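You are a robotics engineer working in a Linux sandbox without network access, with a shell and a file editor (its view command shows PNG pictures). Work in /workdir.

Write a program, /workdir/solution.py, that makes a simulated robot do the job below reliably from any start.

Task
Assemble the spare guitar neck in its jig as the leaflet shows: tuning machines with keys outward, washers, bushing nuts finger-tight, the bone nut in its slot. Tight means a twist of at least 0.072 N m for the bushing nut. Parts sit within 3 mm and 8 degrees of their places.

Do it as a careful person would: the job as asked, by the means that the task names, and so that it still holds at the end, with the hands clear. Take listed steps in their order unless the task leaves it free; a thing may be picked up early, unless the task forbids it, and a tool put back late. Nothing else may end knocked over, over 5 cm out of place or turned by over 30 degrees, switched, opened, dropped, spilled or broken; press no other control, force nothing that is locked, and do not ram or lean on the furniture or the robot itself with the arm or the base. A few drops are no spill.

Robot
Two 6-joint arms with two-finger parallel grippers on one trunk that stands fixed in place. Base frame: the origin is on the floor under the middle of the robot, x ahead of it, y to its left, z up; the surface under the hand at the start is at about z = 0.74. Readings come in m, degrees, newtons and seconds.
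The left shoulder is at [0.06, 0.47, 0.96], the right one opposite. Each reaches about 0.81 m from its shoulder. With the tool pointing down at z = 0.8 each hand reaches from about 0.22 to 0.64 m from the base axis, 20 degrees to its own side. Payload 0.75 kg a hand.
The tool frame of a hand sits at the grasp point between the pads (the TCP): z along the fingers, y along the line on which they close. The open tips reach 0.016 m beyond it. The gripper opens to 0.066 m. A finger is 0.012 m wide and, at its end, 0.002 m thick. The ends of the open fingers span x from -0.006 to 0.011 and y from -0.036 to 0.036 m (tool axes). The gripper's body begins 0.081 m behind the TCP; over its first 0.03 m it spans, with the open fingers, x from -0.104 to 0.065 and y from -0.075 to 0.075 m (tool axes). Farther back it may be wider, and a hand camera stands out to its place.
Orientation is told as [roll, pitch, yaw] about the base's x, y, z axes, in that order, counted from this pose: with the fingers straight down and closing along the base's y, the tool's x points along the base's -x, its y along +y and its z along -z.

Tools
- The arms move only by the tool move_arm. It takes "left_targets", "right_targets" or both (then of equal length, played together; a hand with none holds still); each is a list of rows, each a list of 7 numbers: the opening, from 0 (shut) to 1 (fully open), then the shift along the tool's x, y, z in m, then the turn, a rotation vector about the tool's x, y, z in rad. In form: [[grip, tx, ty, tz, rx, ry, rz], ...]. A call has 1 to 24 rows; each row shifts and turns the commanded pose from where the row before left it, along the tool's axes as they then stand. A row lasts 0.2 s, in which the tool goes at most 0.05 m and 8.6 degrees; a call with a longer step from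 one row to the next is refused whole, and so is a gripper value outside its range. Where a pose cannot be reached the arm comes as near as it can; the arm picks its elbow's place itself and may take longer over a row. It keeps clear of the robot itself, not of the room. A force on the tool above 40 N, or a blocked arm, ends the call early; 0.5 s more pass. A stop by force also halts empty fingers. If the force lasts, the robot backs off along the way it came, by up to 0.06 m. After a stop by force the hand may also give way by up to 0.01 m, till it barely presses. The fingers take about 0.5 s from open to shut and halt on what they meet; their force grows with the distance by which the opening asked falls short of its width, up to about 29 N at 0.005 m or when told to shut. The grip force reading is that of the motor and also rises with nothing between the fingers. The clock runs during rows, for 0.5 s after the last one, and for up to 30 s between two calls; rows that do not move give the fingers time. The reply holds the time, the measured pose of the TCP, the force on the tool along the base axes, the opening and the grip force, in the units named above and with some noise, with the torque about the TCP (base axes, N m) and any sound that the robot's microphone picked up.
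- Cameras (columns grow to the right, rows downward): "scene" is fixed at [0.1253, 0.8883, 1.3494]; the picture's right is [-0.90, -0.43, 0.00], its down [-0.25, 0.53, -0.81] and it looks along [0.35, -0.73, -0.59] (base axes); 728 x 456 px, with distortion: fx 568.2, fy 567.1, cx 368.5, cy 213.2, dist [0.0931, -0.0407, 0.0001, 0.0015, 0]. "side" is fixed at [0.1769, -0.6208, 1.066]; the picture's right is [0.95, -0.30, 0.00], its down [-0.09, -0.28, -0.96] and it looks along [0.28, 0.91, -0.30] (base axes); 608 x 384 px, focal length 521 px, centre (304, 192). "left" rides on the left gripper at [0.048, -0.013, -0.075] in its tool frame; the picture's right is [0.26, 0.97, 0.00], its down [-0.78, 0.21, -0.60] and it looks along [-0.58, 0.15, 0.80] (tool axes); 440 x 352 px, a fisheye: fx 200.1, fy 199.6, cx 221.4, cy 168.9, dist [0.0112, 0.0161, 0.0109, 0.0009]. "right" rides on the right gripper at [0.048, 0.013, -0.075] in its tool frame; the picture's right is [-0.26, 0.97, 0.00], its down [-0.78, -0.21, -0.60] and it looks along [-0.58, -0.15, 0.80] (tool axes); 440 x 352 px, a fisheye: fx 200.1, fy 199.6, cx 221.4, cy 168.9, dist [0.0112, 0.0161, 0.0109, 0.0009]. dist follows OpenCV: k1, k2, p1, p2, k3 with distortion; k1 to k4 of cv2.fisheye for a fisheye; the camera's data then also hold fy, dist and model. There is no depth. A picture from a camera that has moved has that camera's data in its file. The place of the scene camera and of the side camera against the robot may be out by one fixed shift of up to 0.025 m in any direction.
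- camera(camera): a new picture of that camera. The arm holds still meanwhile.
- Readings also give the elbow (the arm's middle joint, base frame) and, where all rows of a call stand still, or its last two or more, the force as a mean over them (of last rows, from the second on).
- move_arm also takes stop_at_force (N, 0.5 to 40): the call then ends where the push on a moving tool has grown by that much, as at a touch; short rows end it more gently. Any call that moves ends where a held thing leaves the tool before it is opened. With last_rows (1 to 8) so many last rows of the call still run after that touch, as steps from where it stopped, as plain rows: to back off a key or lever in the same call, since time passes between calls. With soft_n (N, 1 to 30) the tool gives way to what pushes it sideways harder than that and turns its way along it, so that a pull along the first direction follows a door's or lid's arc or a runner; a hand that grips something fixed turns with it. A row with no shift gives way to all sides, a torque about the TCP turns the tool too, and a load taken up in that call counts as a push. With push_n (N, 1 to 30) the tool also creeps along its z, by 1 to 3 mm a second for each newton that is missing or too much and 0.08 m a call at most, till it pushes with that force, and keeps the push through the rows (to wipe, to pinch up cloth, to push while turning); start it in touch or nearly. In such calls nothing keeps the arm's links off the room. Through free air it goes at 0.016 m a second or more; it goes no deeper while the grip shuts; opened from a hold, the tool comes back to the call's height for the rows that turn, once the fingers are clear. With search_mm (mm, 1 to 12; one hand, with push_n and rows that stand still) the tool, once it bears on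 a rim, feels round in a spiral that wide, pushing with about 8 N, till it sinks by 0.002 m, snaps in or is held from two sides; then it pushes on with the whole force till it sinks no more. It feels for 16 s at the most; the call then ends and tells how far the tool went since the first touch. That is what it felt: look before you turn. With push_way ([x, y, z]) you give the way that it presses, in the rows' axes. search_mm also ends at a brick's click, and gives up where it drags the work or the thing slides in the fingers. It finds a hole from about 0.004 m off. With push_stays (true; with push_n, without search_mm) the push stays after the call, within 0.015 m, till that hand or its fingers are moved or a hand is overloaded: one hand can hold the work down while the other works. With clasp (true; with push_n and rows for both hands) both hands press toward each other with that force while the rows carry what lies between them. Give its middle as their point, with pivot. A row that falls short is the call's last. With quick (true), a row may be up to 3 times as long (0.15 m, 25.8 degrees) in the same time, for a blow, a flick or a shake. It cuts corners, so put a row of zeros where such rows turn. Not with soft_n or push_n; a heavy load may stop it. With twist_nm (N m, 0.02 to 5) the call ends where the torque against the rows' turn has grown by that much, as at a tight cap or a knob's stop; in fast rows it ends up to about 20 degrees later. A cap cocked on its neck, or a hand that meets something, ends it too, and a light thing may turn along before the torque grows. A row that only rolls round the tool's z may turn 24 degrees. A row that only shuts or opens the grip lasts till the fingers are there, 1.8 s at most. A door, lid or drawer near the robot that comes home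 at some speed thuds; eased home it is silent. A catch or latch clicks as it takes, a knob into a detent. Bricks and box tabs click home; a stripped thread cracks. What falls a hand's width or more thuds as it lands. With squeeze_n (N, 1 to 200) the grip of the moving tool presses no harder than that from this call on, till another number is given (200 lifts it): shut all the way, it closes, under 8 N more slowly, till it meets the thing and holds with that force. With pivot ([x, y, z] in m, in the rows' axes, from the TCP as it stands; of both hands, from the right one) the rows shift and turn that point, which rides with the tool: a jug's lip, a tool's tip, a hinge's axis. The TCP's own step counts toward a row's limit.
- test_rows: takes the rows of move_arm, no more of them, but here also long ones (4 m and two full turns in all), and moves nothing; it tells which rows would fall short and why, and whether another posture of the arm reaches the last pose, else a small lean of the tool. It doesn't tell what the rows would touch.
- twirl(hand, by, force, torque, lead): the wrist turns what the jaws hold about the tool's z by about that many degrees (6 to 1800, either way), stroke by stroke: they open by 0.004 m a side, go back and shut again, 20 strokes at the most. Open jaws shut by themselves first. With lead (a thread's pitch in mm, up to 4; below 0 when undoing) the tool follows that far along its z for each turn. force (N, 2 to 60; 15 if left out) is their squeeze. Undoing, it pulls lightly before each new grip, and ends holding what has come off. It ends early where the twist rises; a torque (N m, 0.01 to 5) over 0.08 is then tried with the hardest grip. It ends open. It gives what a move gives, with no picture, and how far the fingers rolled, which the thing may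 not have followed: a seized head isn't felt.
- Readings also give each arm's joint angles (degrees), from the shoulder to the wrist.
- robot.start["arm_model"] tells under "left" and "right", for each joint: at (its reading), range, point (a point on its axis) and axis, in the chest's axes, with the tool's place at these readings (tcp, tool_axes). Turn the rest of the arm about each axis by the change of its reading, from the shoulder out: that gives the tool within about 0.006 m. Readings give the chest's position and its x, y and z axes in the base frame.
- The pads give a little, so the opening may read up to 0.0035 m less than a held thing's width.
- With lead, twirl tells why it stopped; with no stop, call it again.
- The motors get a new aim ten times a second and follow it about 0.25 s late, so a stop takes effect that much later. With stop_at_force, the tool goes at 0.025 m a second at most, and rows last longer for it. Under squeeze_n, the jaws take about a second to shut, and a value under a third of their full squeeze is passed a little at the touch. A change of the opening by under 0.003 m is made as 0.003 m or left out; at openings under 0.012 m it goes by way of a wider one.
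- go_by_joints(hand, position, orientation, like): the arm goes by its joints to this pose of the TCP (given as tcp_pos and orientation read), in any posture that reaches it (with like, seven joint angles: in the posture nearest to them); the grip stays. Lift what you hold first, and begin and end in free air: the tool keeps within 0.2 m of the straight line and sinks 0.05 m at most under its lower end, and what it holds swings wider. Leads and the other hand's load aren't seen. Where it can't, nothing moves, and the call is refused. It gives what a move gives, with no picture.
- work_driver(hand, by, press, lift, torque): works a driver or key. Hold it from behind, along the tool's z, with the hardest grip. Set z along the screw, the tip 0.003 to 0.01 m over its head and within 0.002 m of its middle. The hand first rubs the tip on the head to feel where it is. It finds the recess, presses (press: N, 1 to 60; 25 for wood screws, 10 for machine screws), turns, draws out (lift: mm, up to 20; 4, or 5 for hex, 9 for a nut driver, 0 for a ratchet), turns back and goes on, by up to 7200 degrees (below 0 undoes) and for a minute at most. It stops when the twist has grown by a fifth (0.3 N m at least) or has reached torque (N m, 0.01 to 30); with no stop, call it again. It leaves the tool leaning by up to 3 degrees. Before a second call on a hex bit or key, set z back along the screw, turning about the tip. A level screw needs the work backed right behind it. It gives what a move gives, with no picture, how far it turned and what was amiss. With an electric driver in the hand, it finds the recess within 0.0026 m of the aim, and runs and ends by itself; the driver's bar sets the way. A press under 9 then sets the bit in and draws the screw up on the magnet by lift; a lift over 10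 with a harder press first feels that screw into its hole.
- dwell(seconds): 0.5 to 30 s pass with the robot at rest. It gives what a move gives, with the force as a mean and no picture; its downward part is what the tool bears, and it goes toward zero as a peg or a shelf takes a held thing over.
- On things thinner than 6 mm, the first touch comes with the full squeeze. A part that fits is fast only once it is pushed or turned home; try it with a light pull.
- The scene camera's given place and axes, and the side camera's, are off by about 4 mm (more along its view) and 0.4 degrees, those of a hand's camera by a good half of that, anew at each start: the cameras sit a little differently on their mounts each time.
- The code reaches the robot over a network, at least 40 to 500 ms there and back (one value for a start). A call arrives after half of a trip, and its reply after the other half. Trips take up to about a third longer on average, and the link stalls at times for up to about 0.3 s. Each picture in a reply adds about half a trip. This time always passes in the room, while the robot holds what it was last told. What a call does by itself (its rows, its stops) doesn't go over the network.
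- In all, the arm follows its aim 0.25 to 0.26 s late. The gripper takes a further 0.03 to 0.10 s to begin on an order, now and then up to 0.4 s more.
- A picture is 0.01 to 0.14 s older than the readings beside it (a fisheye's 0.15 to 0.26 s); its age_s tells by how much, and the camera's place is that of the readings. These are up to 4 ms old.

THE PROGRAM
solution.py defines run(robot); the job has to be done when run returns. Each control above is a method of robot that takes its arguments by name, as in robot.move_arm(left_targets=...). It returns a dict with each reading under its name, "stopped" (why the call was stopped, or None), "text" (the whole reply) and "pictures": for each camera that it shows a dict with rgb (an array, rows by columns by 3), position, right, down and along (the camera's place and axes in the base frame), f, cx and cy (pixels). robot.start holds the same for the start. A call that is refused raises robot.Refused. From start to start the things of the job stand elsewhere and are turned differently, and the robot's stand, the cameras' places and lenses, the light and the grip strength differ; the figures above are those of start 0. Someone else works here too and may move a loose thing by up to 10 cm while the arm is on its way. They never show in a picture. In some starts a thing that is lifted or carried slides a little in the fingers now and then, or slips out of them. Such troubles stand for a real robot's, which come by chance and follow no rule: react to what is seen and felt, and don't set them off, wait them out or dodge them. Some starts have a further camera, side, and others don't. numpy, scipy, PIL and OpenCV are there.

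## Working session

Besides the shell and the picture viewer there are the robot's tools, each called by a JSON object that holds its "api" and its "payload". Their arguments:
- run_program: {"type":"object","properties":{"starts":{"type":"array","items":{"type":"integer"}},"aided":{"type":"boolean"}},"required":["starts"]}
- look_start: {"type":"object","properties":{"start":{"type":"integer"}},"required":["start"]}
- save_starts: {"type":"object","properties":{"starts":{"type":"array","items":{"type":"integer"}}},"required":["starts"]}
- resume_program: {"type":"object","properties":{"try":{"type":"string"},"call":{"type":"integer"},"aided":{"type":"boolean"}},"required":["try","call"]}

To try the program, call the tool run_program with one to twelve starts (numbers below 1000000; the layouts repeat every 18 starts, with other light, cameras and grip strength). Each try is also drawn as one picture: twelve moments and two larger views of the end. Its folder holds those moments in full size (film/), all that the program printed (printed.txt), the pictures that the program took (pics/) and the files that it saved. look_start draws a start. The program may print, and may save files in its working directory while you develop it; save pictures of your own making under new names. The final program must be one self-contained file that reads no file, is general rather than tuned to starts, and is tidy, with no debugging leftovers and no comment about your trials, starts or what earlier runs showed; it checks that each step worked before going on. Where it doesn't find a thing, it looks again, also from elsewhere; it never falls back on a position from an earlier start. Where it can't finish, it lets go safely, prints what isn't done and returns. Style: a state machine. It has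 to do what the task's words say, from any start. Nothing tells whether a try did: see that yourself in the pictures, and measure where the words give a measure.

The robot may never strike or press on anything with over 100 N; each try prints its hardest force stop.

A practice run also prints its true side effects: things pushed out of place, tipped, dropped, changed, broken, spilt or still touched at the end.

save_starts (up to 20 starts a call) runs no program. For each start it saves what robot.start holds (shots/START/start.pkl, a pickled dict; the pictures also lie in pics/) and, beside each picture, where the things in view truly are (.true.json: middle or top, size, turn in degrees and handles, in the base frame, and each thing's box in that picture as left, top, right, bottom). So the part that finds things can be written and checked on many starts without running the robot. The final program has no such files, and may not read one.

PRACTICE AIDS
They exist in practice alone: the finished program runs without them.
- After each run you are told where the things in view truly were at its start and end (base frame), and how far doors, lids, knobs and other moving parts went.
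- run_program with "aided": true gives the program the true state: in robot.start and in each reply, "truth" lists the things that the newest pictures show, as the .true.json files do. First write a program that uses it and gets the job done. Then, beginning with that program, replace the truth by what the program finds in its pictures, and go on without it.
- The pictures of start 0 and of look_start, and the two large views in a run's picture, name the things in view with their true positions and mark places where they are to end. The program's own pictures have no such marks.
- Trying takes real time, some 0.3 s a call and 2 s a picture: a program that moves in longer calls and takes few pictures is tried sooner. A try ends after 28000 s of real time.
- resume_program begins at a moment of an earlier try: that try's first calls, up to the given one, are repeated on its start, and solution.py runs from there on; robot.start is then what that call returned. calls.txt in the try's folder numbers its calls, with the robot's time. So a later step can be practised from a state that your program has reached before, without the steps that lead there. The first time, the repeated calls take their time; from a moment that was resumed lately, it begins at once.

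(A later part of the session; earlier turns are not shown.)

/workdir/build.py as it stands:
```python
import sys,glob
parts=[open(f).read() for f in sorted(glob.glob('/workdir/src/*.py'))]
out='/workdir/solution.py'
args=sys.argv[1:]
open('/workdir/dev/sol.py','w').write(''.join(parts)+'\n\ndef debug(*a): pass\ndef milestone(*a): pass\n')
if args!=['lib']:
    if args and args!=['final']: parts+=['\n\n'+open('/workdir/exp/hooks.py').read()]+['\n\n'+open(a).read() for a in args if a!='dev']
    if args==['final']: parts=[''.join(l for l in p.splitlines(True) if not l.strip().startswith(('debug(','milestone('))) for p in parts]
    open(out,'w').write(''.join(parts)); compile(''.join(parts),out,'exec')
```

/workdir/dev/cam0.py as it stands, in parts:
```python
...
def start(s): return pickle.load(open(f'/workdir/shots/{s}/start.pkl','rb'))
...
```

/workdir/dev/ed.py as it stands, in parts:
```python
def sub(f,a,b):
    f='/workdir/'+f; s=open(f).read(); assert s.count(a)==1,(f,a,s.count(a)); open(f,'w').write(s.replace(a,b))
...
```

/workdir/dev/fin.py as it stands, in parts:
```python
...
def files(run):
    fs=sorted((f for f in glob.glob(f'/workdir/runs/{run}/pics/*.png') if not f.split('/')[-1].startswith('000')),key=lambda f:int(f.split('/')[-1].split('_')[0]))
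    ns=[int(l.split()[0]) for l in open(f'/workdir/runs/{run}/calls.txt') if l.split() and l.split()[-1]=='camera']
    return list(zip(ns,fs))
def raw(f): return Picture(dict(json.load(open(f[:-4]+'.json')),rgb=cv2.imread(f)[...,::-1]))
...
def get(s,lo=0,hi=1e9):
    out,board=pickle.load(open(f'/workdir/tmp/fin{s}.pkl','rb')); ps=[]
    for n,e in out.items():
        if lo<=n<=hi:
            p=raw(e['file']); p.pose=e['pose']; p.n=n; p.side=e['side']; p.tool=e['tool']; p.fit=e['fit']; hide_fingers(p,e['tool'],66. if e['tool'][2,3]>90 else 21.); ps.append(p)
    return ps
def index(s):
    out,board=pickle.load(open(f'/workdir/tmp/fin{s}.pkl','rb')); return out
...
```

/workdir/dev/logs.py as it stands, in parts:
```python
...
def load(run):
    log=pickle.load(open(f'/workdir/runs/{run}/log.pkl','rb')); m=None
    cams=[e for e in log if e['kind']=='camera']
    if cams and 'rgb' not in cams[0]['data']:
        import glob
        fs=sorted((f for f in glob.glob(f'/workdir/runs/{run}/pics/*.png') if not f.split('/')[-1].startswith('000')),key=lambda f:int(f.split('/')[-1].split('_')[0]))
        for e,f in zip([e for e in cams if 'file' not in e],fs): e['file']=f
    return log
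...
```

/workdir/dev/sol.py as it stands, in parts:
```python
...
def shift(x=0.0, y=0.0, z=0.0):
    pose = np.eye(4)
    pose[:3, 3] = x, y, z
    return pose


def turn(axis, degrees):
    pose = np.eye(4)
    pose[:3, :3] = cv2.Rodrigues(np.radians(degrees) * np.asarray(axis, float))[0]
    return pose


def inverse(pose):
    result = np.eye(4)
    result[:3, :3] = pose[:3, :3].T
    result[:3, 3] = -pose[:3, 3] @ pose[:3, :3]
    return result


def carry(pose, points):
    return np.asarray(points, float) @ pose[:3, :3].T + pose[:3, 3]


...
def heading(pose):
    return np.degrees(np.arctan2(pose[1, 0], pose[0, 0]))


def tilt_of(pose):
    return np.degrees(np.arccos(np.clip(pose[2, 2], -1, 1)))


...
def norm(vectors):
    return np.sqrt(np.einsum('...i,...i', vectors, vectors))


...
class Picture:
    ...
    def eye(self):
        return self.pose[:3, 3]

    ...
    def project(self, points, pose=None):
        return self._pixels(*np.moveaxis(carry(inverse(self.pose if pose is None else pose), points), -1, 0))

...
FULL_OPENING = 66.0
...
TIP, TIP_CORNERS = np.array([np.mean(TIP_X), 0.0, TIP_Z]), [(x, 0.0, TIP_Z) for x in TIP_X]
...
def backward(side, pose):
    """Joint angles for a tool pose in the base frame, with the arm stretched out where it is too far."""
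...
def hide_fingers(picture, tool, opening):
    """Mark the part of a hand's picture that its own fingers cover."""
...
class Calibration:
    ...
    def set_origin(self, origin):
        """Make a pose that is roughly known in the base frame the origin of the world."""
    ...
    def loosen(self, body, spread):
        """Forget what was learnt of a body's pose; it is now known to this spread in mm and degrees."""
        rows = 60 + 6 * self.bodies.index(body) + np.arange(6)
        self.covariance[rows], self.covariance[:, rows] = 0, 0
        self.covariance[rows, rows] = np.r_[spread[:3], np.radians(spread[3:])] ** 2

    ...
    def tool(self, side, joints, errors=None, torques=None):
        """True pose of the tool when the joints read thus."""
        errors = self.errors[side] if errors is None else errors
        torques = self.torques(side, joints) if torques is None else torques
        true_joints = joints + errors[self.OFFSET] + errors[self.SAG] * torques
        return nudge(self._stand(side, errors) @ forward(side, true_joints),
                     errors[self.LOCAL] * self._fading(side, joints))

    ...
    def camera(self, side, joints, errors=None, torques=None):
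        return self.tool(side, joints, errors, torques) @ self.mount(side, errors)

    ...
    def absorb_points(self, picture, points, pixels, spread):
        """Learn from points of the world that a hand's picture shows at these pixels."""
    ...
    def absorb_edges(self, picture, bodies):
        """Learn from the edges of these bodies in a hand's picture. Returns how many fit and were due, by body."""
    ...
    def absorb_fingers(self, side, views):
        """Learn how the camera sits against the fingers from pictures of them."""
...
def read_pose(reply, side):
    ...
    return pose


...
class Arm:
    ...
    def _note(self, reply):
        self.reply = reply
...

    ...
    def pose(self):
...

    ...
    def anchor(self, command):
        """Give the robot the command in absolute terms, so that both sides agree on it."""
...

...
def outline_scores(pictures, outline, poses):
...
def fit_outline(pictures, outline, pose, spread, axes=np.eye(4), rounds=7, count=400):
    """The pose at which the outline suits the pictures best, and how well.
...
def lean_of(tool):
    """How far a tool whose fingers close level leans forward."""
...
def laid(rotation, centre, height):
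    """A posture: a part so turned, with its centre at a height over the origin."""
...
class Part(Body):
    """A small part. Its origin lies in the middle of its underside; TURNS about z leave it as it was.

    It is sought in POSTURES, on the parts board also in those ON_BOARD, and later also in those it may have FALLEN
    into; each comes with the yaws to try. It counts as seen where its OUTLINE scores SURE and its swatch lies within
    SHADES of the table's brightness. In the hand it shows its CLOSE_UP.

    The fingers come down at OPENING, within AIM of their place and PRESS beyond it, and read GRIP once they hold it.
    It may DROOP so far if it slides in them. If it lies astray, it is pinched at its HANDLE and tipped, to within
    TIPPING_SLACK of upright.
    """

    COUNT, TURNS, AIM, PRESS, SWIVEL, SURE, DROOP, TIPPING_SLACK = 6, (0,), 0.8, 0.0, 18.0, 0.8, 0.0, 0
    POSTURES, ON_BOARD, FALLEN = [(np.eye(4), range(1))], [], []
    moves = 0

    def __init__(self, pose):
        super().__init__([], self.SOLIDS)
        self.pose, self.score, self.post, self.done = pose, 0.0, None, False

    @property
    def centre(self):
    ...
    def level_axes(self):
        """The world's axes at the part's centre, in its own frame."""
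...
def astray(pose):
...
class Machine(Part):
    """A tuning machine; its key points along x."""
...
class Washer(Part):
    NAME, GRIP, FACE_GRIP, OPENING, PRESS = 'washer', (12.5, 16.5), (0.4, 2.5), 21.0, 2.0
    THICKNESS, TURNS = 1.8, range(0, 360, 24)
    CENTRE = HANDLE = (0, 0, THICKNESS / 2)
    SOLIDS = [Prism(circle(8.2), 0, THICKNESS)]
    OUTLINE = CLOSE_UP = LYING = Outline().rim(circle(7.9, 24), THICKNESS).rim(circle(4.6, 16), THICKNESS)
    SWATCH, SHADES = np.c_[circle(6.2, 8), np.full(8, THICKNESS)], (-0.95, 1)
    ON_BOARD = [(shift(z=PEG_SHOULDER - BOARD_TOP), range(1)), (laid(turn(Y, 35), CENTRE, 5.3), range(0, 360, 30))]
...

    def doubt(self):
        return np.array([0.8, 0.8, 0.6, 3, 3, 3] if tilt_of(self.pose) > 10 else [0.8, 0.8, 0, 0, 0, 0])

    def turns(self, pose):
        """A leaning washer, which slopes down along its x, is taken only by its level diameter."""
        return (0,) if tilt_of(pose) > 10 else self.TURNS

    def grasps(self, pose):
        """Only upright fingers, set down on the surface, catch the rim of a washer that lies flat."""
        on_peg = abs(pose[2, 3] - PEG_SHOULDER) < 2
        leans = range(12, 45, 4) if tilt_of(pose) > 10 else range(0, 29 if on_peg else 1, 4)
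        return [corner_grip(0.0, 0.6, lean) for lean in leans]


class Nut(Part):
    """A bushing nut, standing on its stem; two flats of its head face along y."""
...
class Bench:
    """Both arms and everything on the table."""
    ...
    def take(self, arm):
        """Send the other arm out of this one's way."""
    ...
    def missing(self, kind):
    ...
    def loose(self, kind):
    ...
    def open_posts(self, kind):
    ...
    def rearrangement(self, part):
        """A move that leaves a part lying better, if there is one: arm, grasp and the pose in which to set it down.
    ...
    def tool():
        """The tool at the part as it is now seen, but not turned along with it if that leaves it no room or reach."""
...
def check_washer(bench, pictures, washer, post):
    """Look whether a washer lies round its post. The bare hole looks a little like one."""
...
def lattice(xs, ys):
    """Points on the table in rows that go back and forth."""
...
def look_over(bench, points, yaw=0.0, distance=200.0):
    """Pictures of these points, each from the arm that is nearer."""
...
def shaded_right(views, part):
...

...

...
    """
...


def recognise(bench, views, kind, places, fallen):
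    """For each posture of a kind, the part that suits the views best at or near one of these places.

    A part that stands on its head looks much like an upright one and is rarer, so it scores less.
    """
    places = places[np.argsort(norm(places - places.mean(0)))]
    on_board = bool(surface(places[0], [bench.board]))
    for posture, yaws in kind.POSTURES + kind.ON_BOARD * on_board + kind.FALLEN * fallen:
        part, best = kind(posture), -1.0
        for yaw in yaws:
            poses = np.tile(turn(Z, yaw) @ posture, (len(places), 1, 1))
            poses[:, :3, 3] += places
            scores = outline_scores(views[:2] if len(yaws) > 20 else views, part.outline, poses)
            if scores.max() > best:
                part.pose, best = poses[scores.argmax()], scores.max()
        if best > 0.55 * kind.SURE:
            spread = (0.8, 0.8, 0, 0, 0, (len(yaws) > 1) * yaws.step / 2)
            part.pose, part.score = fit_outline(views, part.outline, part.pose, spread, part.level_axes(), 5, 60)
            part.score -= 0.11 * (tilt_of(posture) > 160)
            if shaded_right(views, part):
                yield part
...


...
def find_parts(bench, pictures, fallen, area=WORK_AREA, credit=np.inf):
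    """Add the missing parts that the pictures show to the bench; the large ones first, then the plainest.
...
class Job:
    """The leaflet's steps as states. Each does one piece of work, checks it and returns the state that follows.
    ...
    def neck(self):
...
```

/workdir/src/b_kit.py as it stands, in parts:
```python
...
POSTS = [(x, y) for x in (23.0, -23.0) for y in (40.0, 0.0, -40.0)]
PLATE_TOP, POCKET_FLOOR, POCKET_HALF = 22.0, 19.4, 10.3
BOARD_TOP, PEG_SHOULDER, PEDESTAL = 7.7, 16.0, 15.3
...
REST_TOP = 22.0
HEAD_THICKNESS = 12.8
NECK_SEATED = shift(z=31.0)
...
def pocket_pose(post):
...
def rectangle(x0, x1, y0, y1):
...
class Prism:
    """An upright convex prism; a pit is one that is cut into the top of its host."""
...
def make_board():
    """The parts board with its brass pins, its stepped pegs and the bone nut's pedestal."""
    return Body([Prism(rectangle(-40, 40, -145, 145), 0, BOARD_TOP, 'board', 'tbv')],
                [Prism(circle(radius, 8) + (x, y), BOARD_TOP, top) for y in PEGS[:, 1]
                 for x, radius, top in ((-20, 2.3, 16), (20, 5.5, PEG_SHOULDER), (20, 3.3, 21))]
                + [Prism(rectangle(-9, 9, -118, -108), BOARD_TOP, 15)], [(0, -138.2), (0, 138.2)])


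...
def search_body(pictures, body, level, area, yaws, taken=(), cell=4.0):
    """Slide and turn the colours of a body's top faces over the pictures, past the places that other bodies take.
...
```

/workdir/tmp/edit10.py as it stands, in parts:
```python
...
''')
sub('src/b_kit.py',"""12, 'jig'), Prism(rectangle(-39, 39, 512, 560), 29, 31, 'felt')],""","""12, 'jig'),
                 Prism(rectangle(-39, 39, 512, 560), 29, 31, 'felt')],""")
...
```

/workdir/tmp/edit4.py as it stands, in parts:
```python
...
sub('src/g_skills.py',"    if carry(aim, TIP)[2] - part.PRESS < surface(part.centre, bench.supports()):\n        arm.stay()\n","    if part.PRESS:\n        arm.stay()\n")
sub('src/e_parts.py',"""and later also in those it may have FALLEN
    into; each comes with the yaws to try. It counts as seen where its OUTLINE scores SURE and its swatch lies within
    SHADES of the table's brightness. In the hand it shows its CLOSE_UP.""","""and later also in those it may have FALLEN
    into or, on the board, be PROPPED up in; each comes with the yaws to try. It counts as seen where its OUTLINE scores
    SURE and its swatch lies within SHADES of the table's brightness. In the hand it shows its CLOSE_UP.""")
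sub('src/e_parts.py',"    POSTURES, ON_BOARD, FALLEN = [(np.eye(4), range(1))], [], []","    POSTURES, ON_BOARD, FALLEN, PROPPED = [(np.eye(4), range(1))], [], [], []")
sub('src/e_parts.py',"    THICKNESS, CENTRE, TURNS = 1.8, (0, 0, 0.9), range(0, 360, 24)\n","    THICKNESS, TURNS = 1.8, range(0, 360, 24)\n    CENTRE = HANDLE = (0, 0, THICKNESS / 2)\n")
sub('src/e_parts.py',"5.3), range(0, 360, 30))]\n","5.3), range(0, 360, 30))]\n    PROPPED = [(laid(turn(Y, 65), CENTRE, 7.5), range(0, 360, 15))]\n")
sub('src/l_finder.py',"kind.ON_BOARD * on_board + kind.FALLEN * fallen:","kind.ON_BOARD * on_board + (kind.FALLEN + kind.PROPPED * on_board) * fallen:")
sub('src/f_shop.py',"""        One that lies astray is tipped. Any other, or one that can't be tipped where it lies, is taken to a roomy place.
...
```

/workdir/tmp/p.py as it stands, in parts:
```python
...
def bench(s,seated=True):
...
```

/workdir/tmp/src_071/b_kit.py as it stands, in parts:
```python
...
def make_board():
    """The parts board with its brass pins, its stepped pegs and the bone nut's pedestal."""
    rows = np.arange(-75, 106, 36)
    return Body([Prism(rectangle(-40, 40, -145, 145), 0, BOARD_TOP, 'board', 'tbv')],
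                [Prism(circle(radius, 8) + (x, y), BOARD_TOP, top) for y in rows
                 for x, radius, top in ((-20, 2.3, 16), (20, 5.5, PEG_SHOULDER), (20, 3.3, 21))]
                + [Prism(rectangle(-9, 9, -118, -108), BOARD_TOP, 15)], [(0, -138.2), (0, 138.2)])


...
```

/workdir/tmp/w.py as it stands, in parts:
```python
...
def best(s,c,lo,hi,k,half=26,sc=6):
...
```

```bash
cd /workdir && cat > tmp/edit5.py <<'E'
import sys; sys.path.insert(0,'dev')
from ed import sub
sub('src/e_parts.py','''    into or, on the board, be PROPPED up in; each comes with the yaws to try. It counts as seen where its OUTLINE scores
    SURE and its swatch lies within SHADES of the table's brightness. In the hand it shows its CLOSE_UP.''','''    into; each comes with the yaws to try. It counts as seen where its OUTLINE scores SURE and its swatch lies within
    SHADES of the table's brightness. In the hand it shows its CLOSE_UP.''')
sub('src/e_parts.py',"POSTURES, ON_BOARD, FALLEN, PROPPED = [(np.eye(4), range(1))], [], [], []","POSTURES, ON_BOARD, FALLEN = [(np.eye(4), range(1))], [], []")
sub('src/e_parts.py',"    PROPPED = [(laid(turn(Y, 65), CENTRE, 7.5), range(0, 360, 15))]","    PROPPED = shift(6.3) @ laid(turn(Y, 65), CENTRE, 7.3)")
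sub('src/l_finder.py',"kind.ON_BOARD * on_board + (kind.FALLEN + kind.PROPPED * on_board) * fallen:","kind.ON_BOARD * on_board + kind.FALLEN * fallen:")
sub('src/l_finder.py','''def recognise(bench''','''def propped_washers(bench, views, places):
    """For each peg among these places, the washer propped against it that suits the views best.

    It mirrors the board and so has a faint outline, but little else fits so steep a ring just there.
    """
    for peg in carry(bench.board.pose, PEGS):
        if norm((places - peg)[:, :2]).min() < 7:
            poses = [shift(*peg) @ turn(Z, yaw) @ Washer.PROPPED for yaw in range(0, 360, 6)]
            washer = Washer(max(poses, key=lambda pose: outline_scores(views, Washer.OUTLINE, pose[None])[0]))
            spread = 0.5, 0.5, 0.3, 2, 2, 3
            washer.pose, score = fit_outline(views, washer.outline, washer.pose, spread, washer.level_axes(), 5, 60)
            washer.score = score + 0.2
            yield washer


def recognise(bench''')
sub('src/l_finder.py','''            if shaded_right(views, part):
                yield part
''','''            if shaded_right(views, part):
                yield part
    if fallen and kind is Washer:
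        yield from propped_washers(bench, views, places)
''')
sub('src/b_kit.py','''BOARD_TOP, PEG_SHOULDER, PEDESTAL = 7.7, 16.0, 15.3
''','''BOARD_TOP, PEG_SHOULDER, PEDESTAL = 7.7, 16.0, 15.3
PEGS = np.array([(20, y, BOARD_TOP) for y in range(-75, 106, 36)])
''')
sub('src/b_kit.py','''    rows = np.arange(-75, 106, 36)
''','')
sub('src/b_kit.py',"BOARD_TOP, top) for y in rows","BOARD_TOP, top) for y in PEGS[:, 1]")
E
python3 tmp/edit5.py && python3 build.py lib && cat > tmp/r.py <<'E'
from fin import *
import sol,time
sys.path.insert(0,'/workdir/tmp')
from p import bench
s=int(sys.argv[1])
for lo,hi in {405:[(590,605),(722,782)],407:[(510,534),(725,785)]}[s]:
    b=bench(s); ps=[p for p in get(s,lo,hi) if p.tool[2,3]>85]
    find_parts(b,ps,[Washer],(-180,-90,-100,180))
    ws=b.loose(Washer); print(s,lo,[(w.centre.round().tolist(),round(tilt_of(w.pose)),round(w.score,2)) for w in ws])
    for w in ws:
        if astray(w.pose):
            m=b.rearrangement(w)
            print('   move',m and (m[0].side,round(lean_of(w.pose@m[1])),carry(w.pose@m[1],TIP).round(1),m[2][:3,3].round(),round(tilt_of(m[2]))))
E
(dev/py tmp/r.py 405 > tmp/o405 2>&1 & dev/py tmp/r.py 407 > tmp/o407 2>&1; wait); cat tmp/o405 tmp/o407 | grep -v found | cut -c1-260
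```

```text
405 590 [([-128.0, 30.0, 9.0], 0, np.float64(2.07)), ([-134.0, 118.0, 9.0], 0, np.float64(1.99)), ([-114.0, -40.0, 17.0], 0, np.float64(1.99)), ([-105.0, 153.0, 9.0], 0, np.float64(1.97)), ([-119.0, 72.0, 15.0], 65, 1.12)]
   move ('left', 0, array([-119.3,   71.9,   12.6]), array([-65.,  92.,   7.]), 65)
405 722 [([-120.0, 72.0, 15.0], 65, 0.92)]
   move ('left', 0, array([-119.7,   72.3,   12.6]), array([-65.,  92.,   7.]), 65)
407 510 [([-138.0, -0.0, 9.0], 0, np.float64(2.03)), ([-144.0, 70.0, 9.0], 0, np.float64(1.82)), ([-100.0, -40.0, 9.0], 0, np.float64(1.76)), ([-144.0, 147.0, 9.0], 0, np.float64(1.69)), ([-119.0, 108.0, 15.0], 65, 1.06)]
   move ('left', 0, array([-119.5,  107.6,   12.6]), array([-65., 116.,   7.]), 65)
407 725 [([-119.0, 108.0, 15.0], 65, 1.26)]
   move ('left', 0, array([-119.1,  107.6,   12.5]), array([-65., 116.,   7.]), 65)
```

```bash
cd /workdir && cat exp/hooks.py; sed -n 1,95p src/d_arm.py; sed -n 716,728p runs/072_start405/calls.txt; sed -n 719,729p runs/072_start407/calls.txt; sed -n 545,572p runs/072_start412/calls.txt | tr '\n' ';'; cat runs/072_start412/printed.txt | head -14
```

```text
# ---- development hooks (not part of the final program)
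import pickle, traceback
LOG=[]; TAG=['']
np.set_printoptions(precision=2,suppress=True,linewidth=200)
def _slim(r): return {k:v for k,v in r.items() if k not in('text','pictures','arm_model')}
class Spy:
    def __init__(s,robot): s._r=robot; s.start=robot.start; s.Refused=robot.Refused; s.n=0; s.upto=0; s.origin=None; s.clock=0; s.truth=robot.start.get('truth'); LOG.append(dict(kind='start',reply={k:v for k,v in robot.start.items() if k not in('text','pictures')}))
    def __getattr__(s,name):
        f=getattr(s._r,name)
        def call(**kw):
            if s.n<s.upto:
                e=s.old[s.n+1]; assert e['kind']==name,(s.n,name,e['kind']); r=dict(e['reply'],text=e.get('text') or '')
                if name=='camera': r['pictures']={kw['camera']:dict(e['data'],rgb=cv2.imread(e['file'])[...,::-1])}
            else: r=f(**kw)
            s.n+=1; s.clock=r.get('clock',s.clock); s.truth=r.get('truth') or s.truth
            e=dict(kind=name,n=s.n,args=kw,reply=_slim(r),tag=TAG[0],clock=s.clock)
            if name=='camera' and s.n<=s.upto: e['file']=s.old[s.n]['file']
            if name=='camera': e['data']={k:v for k,v in r['pictures'][kw['camera']].items() if k!='rgb'}
            elif r.get('stopped') or set(kw)&{'push_n','search_mm','twist_nm'} or name not in('move_arm','go_by_joints') or 'sound' in r.get('text',''): e['text']=r.get('text')
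            LOG.append(e); return r
        return call
_pic=Arm.picture
def _picture(self):
    p=_pic(self); LOG[-1].update(side=self.side,joints=self.joints,opening=self.opening,pose=p.pose); p.entry=LOG[-1]; return p
Arm.picture=_picture
_absorb=Calibration.absorb_edges
def _absorb2(self,p,bodies):
    r=_absorb(self,p,bodies); p.entry.update(pose=p.pose,tool=self.tool(p.side,p.joints)); return r
Calibration.absorb_edges=_absorb2
_send=Arm.send
def _send2(self,rows,**kw):
    try: _send(self,rows,**kw)
    finally: LOG[-1].update(side=self.side,command=self.command,joints=self.joints,ways=self.ways.copy(),pose=self.pose)
Arm.send=_send2
_anchor=Arm.anchor
def _anchor2(self,c):
    _anchor(self,c); LOG[-1].update(side=self.side,command=self.command,joints=self.joints,ways=self.ways.copy(),pose=self.pose)
Arm.anchor=_anchor2
def save_log(): pickle.dump(LOG,open('log.pkl','wb'))
def note(**kw): LOG.append(dict(kind='note',tag=TAG[0],**kw))
_real_run=globals().get('run')
def run(robot):
    try: (globals().get('experiment') or _real_run)(Spy(robot))
    except BaseException as e: print('CRASH',repr(e),[(f.name,f.lineno) for f in traceback.extract_tb(e.__traceback__)])
    finally: save_log()

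import sys as _sys, types as _types, io as _io
def _register():
    m=_types.ModuleType('sol'); m.__dict__.update(globals()); _sys.modules['sol']=m
    for v in list(globals().values()):
        if isinstance(v,type) and v.__module__ in(__name__,'builtins') and v.__name__ in globals() and v not in(int,float,str):
            try: v.__module__='sol'
            except TypeError: pass
def checkpoint(robot,state,name=''):
    _register()
    class P(pickle.Pickler):
        def persistent_id(s,o): return 'robot' if o is robot else None
    with open('state_%d.pkl'%robot.n,'wb') as f: P(f).dump((state,robot.n,robot.origin))
    print('== checkpoint',name,'call',robot.n,'t=%.0f'%robot.clock)
def restore(robot,path):
    _register()
    class U(pickle.Unpickler):
        def persistent_load(s,p): return robot
    state,robot.n,robot.origin=U(open(path,'rb')).load(); return state
def true_things(robot,name):
    if robot.origin is None:
        t=[t for t in robot.start['truth'] if t['name']=='guitar neck'][0]
        robot.origin=np.round((np.array(t['centre'])*1000-[633,215,0])/50)*50+[517.1,-25.25,0]; robot.origin[2]=740
    return [dict(t,pose=upright(*(np.array(t['centre'])*1000-robot.origin),t['yaw'])) for t in robot.truth if t['name']==name]
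def debug(*a):
    t=' '.join(str(np.round(x,1) if isinstance(x,(np.ndarray,float)) and a[0]!='sight' else x) for x in a)
    n=next((e['n'] for e in LOG[::-1] if 'n' in e),0)
    with open('debug.txt','a') as f: f.write('%d %s\n'%(n,t))

_last=[None]
def milestone(job):
    robot=job.bench.robot; key=(len(job.left_to_do()),job.state and job.state.__name__,job.troubles)
    TAG[0]=str(key[1])
    if key!=_last[0] and job.state and robot.n!=getattr(job,'_n',None):
        job._n=robot.n; _register()
        class P(pickle.Pickler):
            def persistent_id(s,o): return 'robot' if o is robot else None
        with open('state_%d.pkl'%robot.n,'wb') as f: P(f).dump((job,robot.n,robot.origin))
        save_log(); debug('== state',key,'t=%.0f'%robot.clock)
    _last[0]=key
    if STOP and STOP(job): job.state=None
STOP=None
def replay(robot,run,upto):
    """The job of a run at its last saved state before a call; the calls up to that one are answered from the log."""
    import glob
    d='/workdir/runs/'+run; log=pickle.load(open(d+'/log.pkl','rb'))
    fs=sorted((f for f in glob.glob(d+'/pics/*.png') if not f.split('/')[-1].startswith('000')),key=lambda f:int(f.split('/')[-1].split('_')[0]))
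    for e,f in zip([e for e in log if e['kind']=='camera' and 'file' not in e],fs): e['file']=f
    robot.old={e['n']:e for e in log if 'n' in e}; robot.upto=upto
    n=max(k for k in (int(f.split('_')[-1][:-4]) for f in glob.glob(d+'/state_*.pkl')) if k<=upto)
    return restore(robot,d+'/state_%d.pkl'%n)
def ticket():
    import os
    k=0
    while True:
        try: os.mkdir('/workdir/tmp/tickets/%d'%k); return k
        except FileExistsError: k+=1
class Done(BaseException): pass


# ---------------------------------------------------------------- moving an arm

SAFE_HEIGHT, APPROACH = 80.0, 15.0
SHORTEST_REACH, LADEN_REACH, LONGEST_REACH = 140.0, 556.0, 597.0
GAZE = np.array([-0.2, 0.0, 0.98])
ROW_SHIFT, ROW_TURN = 42.0, np.radians(7.8)


class Friction:
    """How far each joint comes to rest from its command, by its load and the way it last went; learnt as it goes."""

    def __init__(self):
        self.terms = np.radians([(0, 0, -0.28, 0), (0, 0.14, -0.28, -0.058), (0, 0.14, -0.3, -0.058),
                                 (0, 0.7, -0.2, 0), (0, 0.7, -0.22, 0), (0, 0.7, -0.35, 0)])
        spreads = np.radians([(0.1, 0, 0.1, 0)] + [(0.2, 0.02, 0.15, 0.015)] * 2 + [(0.1, 0.3, 0.1, 0.1)] * 3)
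        self.covariance = np.array([np.diag(spread ** 2) for spread in spreads])

    @staticmethod
    def _features(torques, ways):
        return np.c_[np.ones(6), torques, ways, ways * np.abs(torques)]

    def lag(self, torques, ways):
        return (self.terms * self._features(torques, ways)).sum(1)

    def learn(self, torques, ways, lag, moved):
        surprise = np.clip(lag - self.lag(torques, ways), -0.006, 0.006)
        for joint, features in enumerate(self._features(torques, ways)):
            if moved[joint]:
                covariance = self.covariance[joint] + np.diag(np.radians([0.02, 0, 0.01, 0]) ** 2)
                gain = covariance @ features / (features @ covariance @ features + np.radians(0.08) ** 2)
                self.terms[joint] += gain * surprise[joint]
                self.covariance[joint] = covariance - np.outer(gain, features @ covariance)


class Arm:
    """One arm, moved by the true pose of its tool in the world.

    While it has a load, held is that load's pose in the hand and width what the fingers read when they took it.
    """

    SLACK = np.radians([0.02, 0.02, 0.04, 0.12, 0.1, 0.2])
    RAMP = np.radians([0.3, 0.3, 0.5, 0.6, 0.6, 1.0])

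    def __init__(self, robot, side, calibration):
        self.robot, self.side, self.calibration = robot, side, calibration
        self.friction, self.ways = Friction(), np.zeros(6)
        self.command, self.grip = read_pose(robot.start, side), 1.0
        self.load, self.held, self.width, self.calls = None, np.eye(4), 0.0, 0
        self._note(robot.start)

    def _note(self, reply):
        self.reply = reply
        self.aimed = self.joints = backward(self.side, read_pose(reply, self.side))
        self.opening = 1000 * reply[self.side + '_gripper_width']

    @property
    def pose(self):
        return self.calibration.tool(self.side, self.joints)

    @property
    def load_pose(self):
        return self.pose @ self.held

    def creep(self, reply):
        """How the tool has crept on between its last move and a later reply."""
        return self.calibration.tool(self.side, backward(self.side, read_pose(reply, self.side))) @ inverse(self.pose)

    def reads(self, widths):
        return widths[0] < self.opening < widths[1]

    def seize(self, load, held):
        self.load, self.held, self.width = load, held, self.opening

    def holds(self):
        return self.load is not None and abs(self.opening - self.width) < 2.5

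    def reaches(self, pose, strain=0.0):
        if self.stretch(pose) > LONGEST_REACH + strain:
            return False
        corners = carry(self.calibration.to_base(self.side) @ pose, HAND_CORNERS) - shoulder(self.side)
        in_stand = (corners @ (1, 0, 0.6) < 43) & (corners[:, 2] < -92)
        if in_stand.any() or norm(corners[:, :2]).min() < SHORTEST_REACH:
            return False
        joints = self.calibration.joints(self.side, pose, exact=False)
        return bool((joints > JOINT_RANGE[:, 0]).all() and (joints < JOINT_RANGE[:, 1] + strain / 170).all())

    def stretch(self, pose):
        """Distance from the shoulder to the wrist."""
        return norm(pose[:3, 3] - HAND_LENGTH * pose[:3, 2] - self.calibration.shoulder(self.side))

    def bearing(self, point):
        """Direction from the shoulder to a point, seen from above."""
        way = np.asarray(point)[:2] - self.calibration.shoulder(self.side)[:2]
716 1160.2 s move_arm
717 1161.1 s go_by_joints
718 1162.0 s move_arm
719 1164.0 s move_arm
720 1166.1 s move_arm
721 1168.0 s move_arm
722 1168.2 s camera
723 1171.5 s move_arm
724 1171.6 s camera
725 1174.0 s move_arm
726 1174.2 s camera
727 1176.3 s move_arm
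728 1176.5 s camera
719 1157.5 s camera
720 1158.6 s go_by_joints
721 1159.4 s move_arm
722 1160.3 s go_by_joints
723 1161.1 s move_arm
724 1163.1 s move_arm
725 1164.3 s move_arm
726 1166.1 s move_arm
727 1166.2 s camera
728 1169.1 s move_arm
729 1169.2 s camera
545 986.3 s move_arm;546 988.1 s move_arm;547 988.2 s camera;548 992.4 s move_arm;549 993.3 s go_by_joints;550 994.4 s move_arm;551 995.5 s move_arm;552 997.0 s move_arm;553 999.0 s move_arm;554 1002.3 s move_arm;555 1002.5 s camera;556 1004.3 s move_arm;557 1004.5 s camera;558 1016.7 s move_arm;559 1016.9 s camera;560 1019.5 s move_arm;561 1019.8 s camera;562 1022.1 s move_arm;563 1022.2 s camera;564 1024.9 s move_arm;565 1025.1 s camera;566 1029.5 s move_arm;567 1033.8 s move_arm;568 1034.0 s camera;569 1036.7 s move_arm;570 1036.9 s camera;571 1069.5 s move_arm;572 1069.7 s camera;In state machines: the fingers have missed a bushing nut
In state machines: the fingers have lost a tuning machine
In state recover: stopped in row 5 (left hand): the held thing left the tool; the commanded pose is now the measured one
In state machines: the fingers have lost a tuning machine
In state machines: stopped in row 14 (right hand): the held thing left the tool; the commanded pose is now the measured one
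In state machines: a tuning machine is not in sight
In state machines: a tuning machine is not in sight
In state machines: a tuning machine is not in sight
In state machines: a tuning machine is not in sight
In state machines: the fingers have missed a tuning machine
In state machines: a tuning machine is not in sight
In state machines: a tuning machine is not in sight
In state machines: a tuning machine is not in sight
In state machines: a tuning machine is not in sight
```

```bash
cd /workdir && cat > tmp/s.py <<'E'
from fin import *
import sol,time
sys.path.insert(0,'/workdir/tmp')
from p import bench
ix=index(412); print([ (n,e['side'][0],int(e['tool'][2,3])) for n,e in ix.items() if 535<n<700])
b=bench(412,False)
ps=[p for p in get(412,570,640) if p.tool[2,3]>85]
t=time.time(); find_parts(b,ps,[Machine]); print(time.time()-t)
for p in b.parts: print(p.NAME,p.centre.round(),round(tilt_of(p.pose)),round(heading(p.pose)),round(p.score,2))
E
dev/py tmp/s.py 2>&1 | cut -c1-1500
```

```text
[(538, 'r', 61), (540, 'r', 35), (547, 'r', 36), (555, 'r', 120), (557, 'r', 119), (559, 'r', 120), (561, 'r', 118), (563, 'r', 119), (565, 'r', 117), (568, 'l', 117), (570, 'l', 118), (572, 'l', 118), (574, 'l', 118), (576, 'l', 119), (578, 'l', 114), (580, 'l', 121), (582, 'l', 119), (585, 'l', 120), (587, 'l', 119), (589, 'l', 119), (591, 'l', 119), (593, 'l', 120), (595, 'l', 122), (597, 'l', 121), (599, 'l', 119), (601, 'l', 119), (603, 'l', 119), (606, 'r', 118), (608, 'r', 119), (610, 'r', 118), (613, 'r', 118), (615, 'r', 118), (617, 'r', 117), (619, 'r', 120), (621, 'r', 119), (623, 'r', 107), (625, 'r', 120), (627, 'r', 121), (629, 'r', 118), (631, 'r', 118), (633, 'r', 118), (635, 'r', 119), (637, 'r', 120), (640, 'r', 117), (642, 'r', 116), (644, 'r', 118), (646, 'r', 122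), (648, 'r', 117), (650, 'r', 118), (652, 'r', 117), (654, 'r', 118), (657, 'l', 120), (659, 'l', 120), (662, 'l', 120), (664, 'l', 117), (666, 'l', 120), (668, 'l', 113), (670, 'l', 119), (672, 'l', 118), (674, 'l', 119), (676, 'l', 119), (678, 'l', 120), (680, 'l', 121), (682, 'l', 120), (684, 'l', 118), (686, 'l', 119), (689, 'l', 119), (692, 'r', 120), (694, 'r', 116), (696, 'r', 117), (698, 'r', 118)]
101.71591782569885
tuning machine [-24.  40.  27.] 0 180 1.1
tuning machine [-65. 115.   5.] 0 85 1.03
tuning machine [-23.   1.  27.] 0 179 1.01
tuning machine [ 22. -40.  27.] 0 1 0.91
tuning machine [22. 40. 27.] 0 0 0.9
tuning machine [21.  0. 27.] 0 -1 0.71
washer [-114.   32.   17.] 0 0 2.01
washer [-144.  -44.    9.] 0 0 1.96
washer [-132.  139.    9.] 0 0 1.89
washer [-134.  103.    9.] 0 0 1.84
washer [-146.   47.    9.] 0 0 1.82
bushing nut [-80. 143.  10.] 0 -2 1.68
bushing nut [-120.  174.   17.] 0 26 1.63
bushing nut [-185.  264.   10.] 0 32 1.41
bushing nut [-92. 213.  10.] 0 11 1.34
bone nut [-134.  -78.   20.] 0 -1 1.03
washer [-103.   -5.   13.] 35 -1 0.93
```

```bash
cd /workdir && grep -n "def picture" -A14 src/d_arm.py; grep -n "def anchor" -A12 src/d_arm.py; grep -n "def absorb_fingers" -A30 src/c_hand.py; grep -n "def check_washer" -A22 src/i_fasten.py; grep -n "def fit_washer" -A32 src/i_fasten.py; cat dev/logs.py | head -12
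```

```text
325:    def picture(self):
326-        picture = Picture(self.robot.camera(camera=self.side)['pictures'][self.side])
327-        picture.side, picture.joints, picture.opening = self.side, self.joints, self.opening
328-        picture.pose = self.calibration.camera(self.side, self.joints)
329-        hide_fingers(picture, self.pose, self.opening)
330-        return picture
149:    def anchor(self, command):
150-        """Give the robot the command in absolute terms, so that both sides agree on it."""
151-        angles = Rotation.from_matrix(command[:3, :3] @ DOWN[:3, :3].T).as_euler('xyz', degrees=True)
152-        self._note(self.robot.go_by_joints(hand=self.side, position=[float(value) for value in command[:3, 3] / 1000],
153-                                           orientation=[float(angle) for angle in angles],
154-                                           like=self.reply[self.side + '_joint angles']))
155-        self.command, self.calls = command, 0
156-
157-    def commands_for(self, path, onward=False):
158-        """Commands under which the joints, with their sag and friction, read as on this path.
159-
160-        On an onward move, joints that keep their direction also keep the lag that they have.
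161-        """
255:    def absorb_fingers(self, side, views):
256-        """Learn how the camera sits against the fingers from pictures of them."""
257-        mount, prior = self.mount(side), np.diag(self.SPREAD[self.MOUNT] ** -2.0)
258-        steps = np.zeros(6)
259-        for reach in (12, 8, 5, 3, 2, 2):
260-            pose, rows, found = nudge(mount, steps), [], []
261-            for picture in views:
262-                points, ways = finger_outline(picture.opening)
263-                pixels = picture.project(points, pose)
264-                along = picture.project(points + 0.1 * ways, pose) - pixels
265-                normals = along[:, ::-1] * [-1, 1] / norm(along)[:, None]
266-                across = np.arange(-reach - 1, reach + 1.01, 0.25)
267-                light = picture.read(pixels[:, None] + across[:, None] * normals[:, None]).mean(2)
268-                slope = (light[:, :-6] - light[:, 6:]) * (light[:, 6:] < 110)
269-                best = slope[:, 1:-1].argmax(1) + 1
270-                sharp = slope.max(1) > 30
271-                gradient = picture.gradient(points, normals, pose)
272-                rows.append(-np.c_[gradient, np.cross(points - pose[:3, 3], gradient)][sharp])
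273-                found.append((across[3] + 0.25 * summit(slope, best))[sharp])
274-            rows, found, change = np.concatenate(rows), np.concatenate(found), np.zeros(6)
275-            for scale in np.geomspace(reach, reach / 5, 6):
276-                weights = 1 / (1 + ((found - rows @ change) / scale) ** 2) ** 2 / scale ** 2
277-                information = rows.T @ (rows * weights[:, None])
278-                change = np.linalg.solve(information + prior, rows.T @ (weights * found) - prior @ steps)
279-            steps = steps + change
280-        if (np.abs(found - rows @ change) < 0.5).sum() < 25 * len(views):
281-            return False
282-        jacobian = np.eye(len(self.covariance))[self.rows[side]][self.MOUNT]
283-        across = self.covariance @ jacobian.T
284-        self._correct(across @ np.linalg.solve(jacobian @ across, steps))
285-        self._sharpen(jacobian, information / (2 * len(views)))
57:def check_washer(bench, pictures, washer, post):
58-    """Look whether a washer lies round its post. The bare hole looks a little like one."""
59-    pose, score = fit_outline(pictures, Washer.OUTLINE, bench.on_headstock(post), (1, 1, 0.5, 0, 0, 0))
60-    debug('washer', post, (pose - bench.on_headstock(post))[:3, 3], round(100 * score))
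61-    washer.pose = bench.on_headstock(post)
62-    if score > 0.74 and norm((pose - washer.pose)[:3, 3]) < 3:
63-        washer.post, washer.done = post, True
64-    return washer.done
65-
66-
67-def fit_washer(bench, posts):
68-    """Put a washer on one of the posts."""
69-    arm, post = fetch(bench, Washer, posts, post_rating(bench, posts, 32))
70-    washer = arm.load
71-    over_post(bench, arm, post)
72-    lowest = np.r_[carry(arm.load_pose, washer.corners), carry(arm.pose, TIP_CORNERS)][:, 2].min()
73-    arm.sink(shift(*bench.on_headstock(post)[:3, 3] - [*arm.load_pose[:2, 3], lowest]) @ arm.pose)
74-    release(bench, arm)
75-    if not (check_washer(bench, [bench.look(arm)], washer, post)
76-            or check_washer(bench, look_over(bench, [bench.on_headstock(post)[:3, 3]], distance=150), washer, post)):
77-        bench.lose(washer)
78-        raise Trouble('a washer has missed its post')
79-
67:def fit_washer(bench, posts):
68-    """Put a washer on one of the posts."""
69-    arm, post = fetch(bench, Washer, posts, post_rating(bench, posts, 32))
70-    washer = arm.load
71-    over_post(bench, arm, post)
72-    lowest = np.r_[carry(arm.load_pose, washer.corners), carry(arm.pose, TIP_CORNERS)][:, 2].min()
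73-    arm.sink(shift(*bench.on_headstock(post)[:3, 3] - [*arm.load_pose[:2, 3], lowest]) @ arm.pose)
74-    release(bench, arm)
75-    if not (check_washer(bench, [bench.look(arm)], washer, post)
76-            or check_washer(bench, look_over(bench, [bench.on_headstock(post)[:3, 3]], distance=150), washer, post)):
77-        bench.lose(washer)
78-        raise Trouble('a washer has missed its post')
79-
80-
81-def start_nut(bench, posts):
82-    """Set a nut on one of the posts and start its thread."""
83-    arm, post = fetch(bench, Nut, posts, post_rating(bench, posts, 1))
84-    over_post(bench, arm, post)
85-    nut, grasp = arm.load, inverse(upright(*arm.load_pose[:3, 3], heading(arm.load_pose))) @ arm.pose
86-    foot = upright(*arm.load_pose[:2, 3], bench.on_headstock(post)[2, 3], heading(arm.load_pose))
87-    nut.pose, nut.post = bench.on_headstock(post, THREAD_START, heading(foot)), post
88-
89-    def tool(height, yaw=0.0):
90-        return foot @ upright(0, 0, height, yaw) @ grasp
91-
92-    arm.sink(tool(-3))
93-    debug('sunk', (inverse(foot) @ arm.load_pose)[:3, 3])
94-    swing = [yaw for yaw in STROKE if arm.reaches(shift(z=3) @ tool(0, yaw))]
95-    for attempt in range(4):
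96-        back = [yaw for yaw in swing[::-1] if yaw > 0 or attempt]
97-        arm.work([tool(-5 - 2 * attempt, yaw) for yaw in back + swing[1:]], pace=40)
98-        debug('swing', len(swing), round((inverse(foot) @ arm.load_pose)[2, 3], 1))
99-        if (inverse(foot) @ arm.load_pose)[2, 3] < THREAD_START + 1.2:
import pickle,sys,numpy as np,cv2
sys.path.insert(0,'/workdir/dev')
from sol import *
from mont import mont
np.set_printoptions(precision=2,suppress=True,linewidth=200)
from pp import picmap
def load(run):
    log=pickle.load(open(f'/workdir/runs/{run}/log.pkl','rb')); m=None
    cams=[e for e in log if e['kind']=='camera']
    if cams and 'rgb' not in cams[0]['data']:
        import glob
        fs=sorted((f for f in glob.glob(f'/workdir/runs/{run}/pics/*.png') if not f.split('/')[-1].startswith('000')),key=lambda f:int(f.split('/')[-1].split('_')[0]))
```

```bash
cd /workdir && cat > tmp/c.py <<'E'
from fin import *
def state(s,shifted):
    run='072_start%d'%s; start=pickle.load(open(f'/workdir/shots/{s}/start.pkl','rb'))
    class R: pass
    r=R(); r.start=start; b=Bench(r); cal=b.calibration
    cal.set_origin(shift(517.1+shifted[0],-25.25+shifted[1],740))
    b.neck.pose=shift(115.9,0,22); b.board.pose=shift(-134.1,35); b.rest.pose=shift(115.9,0,0); cal.loosen(b.board,[1,1,.01,.01,.01,.3])
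    pts=np.array([(x,y,15.0) for x in(-40,40) for y in(-60,150)]); cnt={'left':0,'right':0}; first={'left':[],'right':[]}
    for n,f in files(run):
        side=f[:-4].split('_')[-1]
        if side not in cnt: continue
        cnt[side]+=1
        if cnt[side]==1 or cnt[side]>22: continue
        p=raw(f); j=backward(side,p.pose@inverse(cal.mounts[side])); p.side,p.joints,p.opening=side,j,65.9
        p.pose=cal.camera(side,j); hide_fingers(p,cal.tool(side,j),66.)
        if cnt[side]==2:
            T=search_body([p],b.jig,0.0,(-200,200,-250,750),np.arange(-12,13,4))[1]
            cal.absorb_points(p,pts,p.project(carry(T,pts)),4.0)
        fit=cal.absorb_edges(p,[b.jig] if cnt[side]<5 else [b.jig,b.board]); first[side].append(p)
        if cnt[side]==4: print(s,side,cal.absorb_fingers(side,first[side]),cal.errors[side][18:21])
    pickle.dump((cal.errors,cal.covariance,cal.base,b.board.pose),open(f'/workdir/tmp/cal{s}.pkl','wb'))
for s in sys.argv[1:]: state(int(s),(-50,-100) if s=='412' else (0,0))
E
(dev/py tmp/c.py 405 407 & dev/py tmp/c.py 412; wait)
cat > exp/y1.py <<'E'
import time as _time
_t0=_time.time(); _cap=[7]; _goal=[None]
def STOP(job):
    return _time.time()-_t0>_cap[0]*60 or _goal[0](job)
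def experiment(robot):
    global _t0
    _t0=_time.time(); now=robot.start
    s=min({405:1168.0,407:1166.1,412:1002.3}.items(),key=lambda e:abs(e[1]-now['clock']))[0]; print('start',s,now['clock'])
    robot.start=pickle.load(open(f'/workdir/shots/{s}/start.pkl','rb'))
    job=Job(robot); b=job.bench; cal=b.calibration
    cal.errors,cal.covariance,cal.base,b.board.pose=pickle.load(open(f'/workdir/tmp/cal{s}.pkl','rb'))
    for arm in b.arms:
        arm.command=read_pose(now,arm.side); arm._note(now); arm.grip=min(1.0,arm.opening/FULL_OPENING); arm.anchor(arm.command)
    b.rest.pose=shift(115.9,0,0); b.located=list(b.bodies); b.oriented=list(b.arms); b.table=Prism(rectangle(-221,300,-400,620),-1,0)
    job.surveys=1
    for post in POSTS:
        if s!=412 or tuple(post)!=tuple(min(POSTS,key=lambda p:norm(np.subtract(p,(-22,-40))))):
            m=Machine(pocket_pose(post)); m.post,m.done=post,True; b.parts.append(m)
    if s==412:
        b.neck.pose=shift(115.9,0,22); cal.loosen(b.neck,(2,2,.01,.01,.01,.3)); b.mislaid.add(Machine)
        pictures=look_over(b,lattice((-160,-80),range(-80,300,120)))
        find_parts(b,pictures,[Bone],(-230,-85,-130,300)); 
        for p in b.loose(Machine): b.parts.remove(p)
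        for p in b.loose(Nut):
            if norm(p.centre[:2]-(-80,143))<15: b.parts.remove(p)
        b.parts.append(Nut(shift(-62,143)))
        while b.missing(Nut): b.parts.append(Nut(shift(-200,400+30*b.missing(Nut))))
        job.state=job.machines; _goal[0]=lambda job: job.state==job.neck; _cap[0]=11
    else:
        b.neck.pose=NECK_SEATED.copy(); b.neck_seated=True; cal.loosen(b.neck,(1,1,.5,.2,.2,.2))
        pictures=look_over(b,[np.array([x,y,35.]) for x in(-25,25) for y in(-25,25)],distance=170)
        for post in POSTS:
            w=Washer(np.eye(4))
            if check_washer(b,pictures,w,post): b.parts.append(w)
        print('open',b.open_posts(Washer)); b.mislaid.add(Washer)
        find_parts(b,look_over(b,lattice((-150,-110),range(-60,200,110))),[Washer],(-200,-70,-130,200))
        job.state=job.washers; _goal[0]=lambda job: job.state==job.nuts
    job.run(); b.take(None)
E
python3 build.py exp/y1.py
```

```text
412 right True [ 2.96 -1.04 -2.53]
412 left True [-3.05  2.85 -0.12]
405 right True [-2.33  0.39 -3.99]
405 left True [ 4.14 -1.58 -3.53]
407 right True [ 0.78  0.61 -1.79]
407 left True [-0.36  1.48 -1.37]
```

{"api": "resume_program", "payload": {"try": "072_start405", "call": 721}}

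```text
start 405: the program ran to its end; ended at 1327 s after 115 calls; force stops 0; side effects: none; picture: runs/074_start405/film.png
truly, at the start (base frame, m): guitar neck middle [0.633, 0.215, 0.775], turned -90.0 degrees; tuning machine middle [0.406, 0.526, 0.76], turned 86.0 degrees; washer middle [0.413, 0.128, 0.749], turned -89.0 degrees; tuning machine middle [0.364, 0.388, 0.76], turned -116.0 degrees; washer middle [0.383, 0.093, 0.749], turned -89.0 degrees; tuning machine middle [0.436, 0.369, 0.76], turned -20.0 degrees; washer middle [0.403, 0.043, 0.757], turned -90.0 degrees; tuning machine middle [0.369, 0.269, 0.76], turned -69.0 degrees; washer middle [0.389, 0.005, 0.749], turned -76.0 degrees; tuning machine middle [0.388, 0.448, 0.76], turned -59.0 degrees; washer middle [0.403, -0.029, 0.757], turned -90.0 degrees; tuning machine middle [0.441, 0.19, 0.76], turned -167.0 degrees; washer middle [0.403, -0.065, 0.757], turned -90.0 degrees; bone nut middle [0.383, -0.103, 0.76], turned -90.0 degrees; bushing nut middle [0.423, 0.258, 0.746], turned -6.0 degrees; bushing nut middle [0.569, 0.131, 0.746], turned 50.0 degrees
truly, at the end (base frame, m): guitar neck middle [0.517, 0.214, 0.783], turned -90.0 degrees; tuning machine middle [0.554, -0.025, 0.78], turned -90.0 degrees; washer middle [0.494, 0.014, 0.786], turned -15.0 degrees; tuning machine middle [0.48, -0.065, 0.78], turned 90.0 degrees; washer middle [0.493, -0.025, 0.786], turned -89.0 degrees; tuning machine middle [0.48, 0.015, 0.78], turned 90.0 degrees; washer middle [0.539, -0.026, 0.786], turned -159.0 degrees; tuning machine middle [0.48, -0.025, 0.78], turned 90.0 degrees; washer middle [0.492, -0.066, 0.786], turned -33.0 degrees; tuning machine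 middle [0.554, -0.065, 0.78], turned -91.0 degrees; washer middle [0.539, 0.013, 0.786], turned -95.0 degrees; tuning machine middle [0.554, 0.015, 0.78], turned -91.0 degrees; washer middle [0.54, -0.066, 0.786], turned -98.0 degrees; bone nut middle [0.383, -0.103, 0.76], turned -90.0 degrees; bushing nut middle [0.423, 0.258, 0.746], turned -6.0 degrees; bushing nut middle [0.452, 0.137, 0.746], turned 20.0 degrees
start 405 1168.0
open [(23.0, 0.0)]
Not done: a bushing nut is not tight
Not done: a bushing nut is not tight
Not done: a bushing nut is not tight
Not done: a bushing nut is not tight
Not done: a bushing nut is not tight
Not done: a bushing nut is not tight
Not done: a bone nut is not in its slot
```

```bash
cd /workdir; cut -c1-150 runs/074_start405/debug.txt | grep -v "^[0-9]* washer" | head -40; cp solution.py tmp/y1_solution.py; python3 build.py final; cp solution.py tmp/final_074.py; cp tmp/y1_solution.py solution.py; diff tmp/final_071.py tmp/final_074.py | grep -c '^[<>]'
```

```text
24 found bushing nut [-142.3  158.7    7.7] 0 154
24 found bone nut [-134.3  -77.7   15.3] 0 123
24 found washer [-119.    71.4   14.6] 66 101
24 fetch aside washer [-119.    71.4   14.6] 66 left 0 [-65.  92.] 0
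27 sight washer [ 0.4 -0.2 -0.5  5.2  4.7 -2.2] 1.34
29 sight washer [-0.   0.1 -0.1 -2.8  3.7  1.8] 1.79
41 landed [-0.7 -0.2 -2.2]
43 picked [ 0.5  0.1 -2.1] 14.5
45 in hand [-0.7  0.1 -0.5 -0.   0.   0. ] 108 116
47 in hand [-0.3 -0.  -0.2 -0.  -0.   0. ] 61 61
51 put down [-66.   90.8   6.8] 66
53 fetch washer [-66.7  91.2   0. ] 0 (23.0, 0.0) left 0 [-198.   20.]
55 sight washer [-0.1  1.1  0.   0.  -0.   0. ] 0.57
57 sight washer [-0.6  0.3 -0.   0.   0.   0. ] 0.27
67 landed [-0.3 -0.6 -0.1]
69 picked [ 1.4  1.8 -0.2] 14.5
71 in hand [-2.5  0.2 -1.3  0.   0.   0. ] 108 104
73 in hand [ 0.2 -0.2  0.1 -0.   0.  -0. ] 143 150
77 put down [-198.5   18.8   -0. ] 0
79 fetch washer [-198.5   18.8    0. ] 0 (23.0, 0.0) right 0 None
82 sight washer [ 0.1  0.2 -0.  -0.  -0.  -0. ] 1.11
84 sight washer [-0.7  0.4 -0.   0.   0.  -0. ] 1.15
100 landed [ 0.3 -0.2  0.2]
102 picked [1.9 0.4 0.4] 14.8
104 in hand [-0.1  0.  -0.1  0.  -0.   0. ] 205 210
106 in hand [-0.1  0.3 -0.   0.  -0.   0. ] 155 156
108 hover [-1.   0.6  2.1]
110 over (-0.8, 0.6) [-0.8 -0.2 -4.9]
114 == state (7, 'washers', 0) t=1323
47
```

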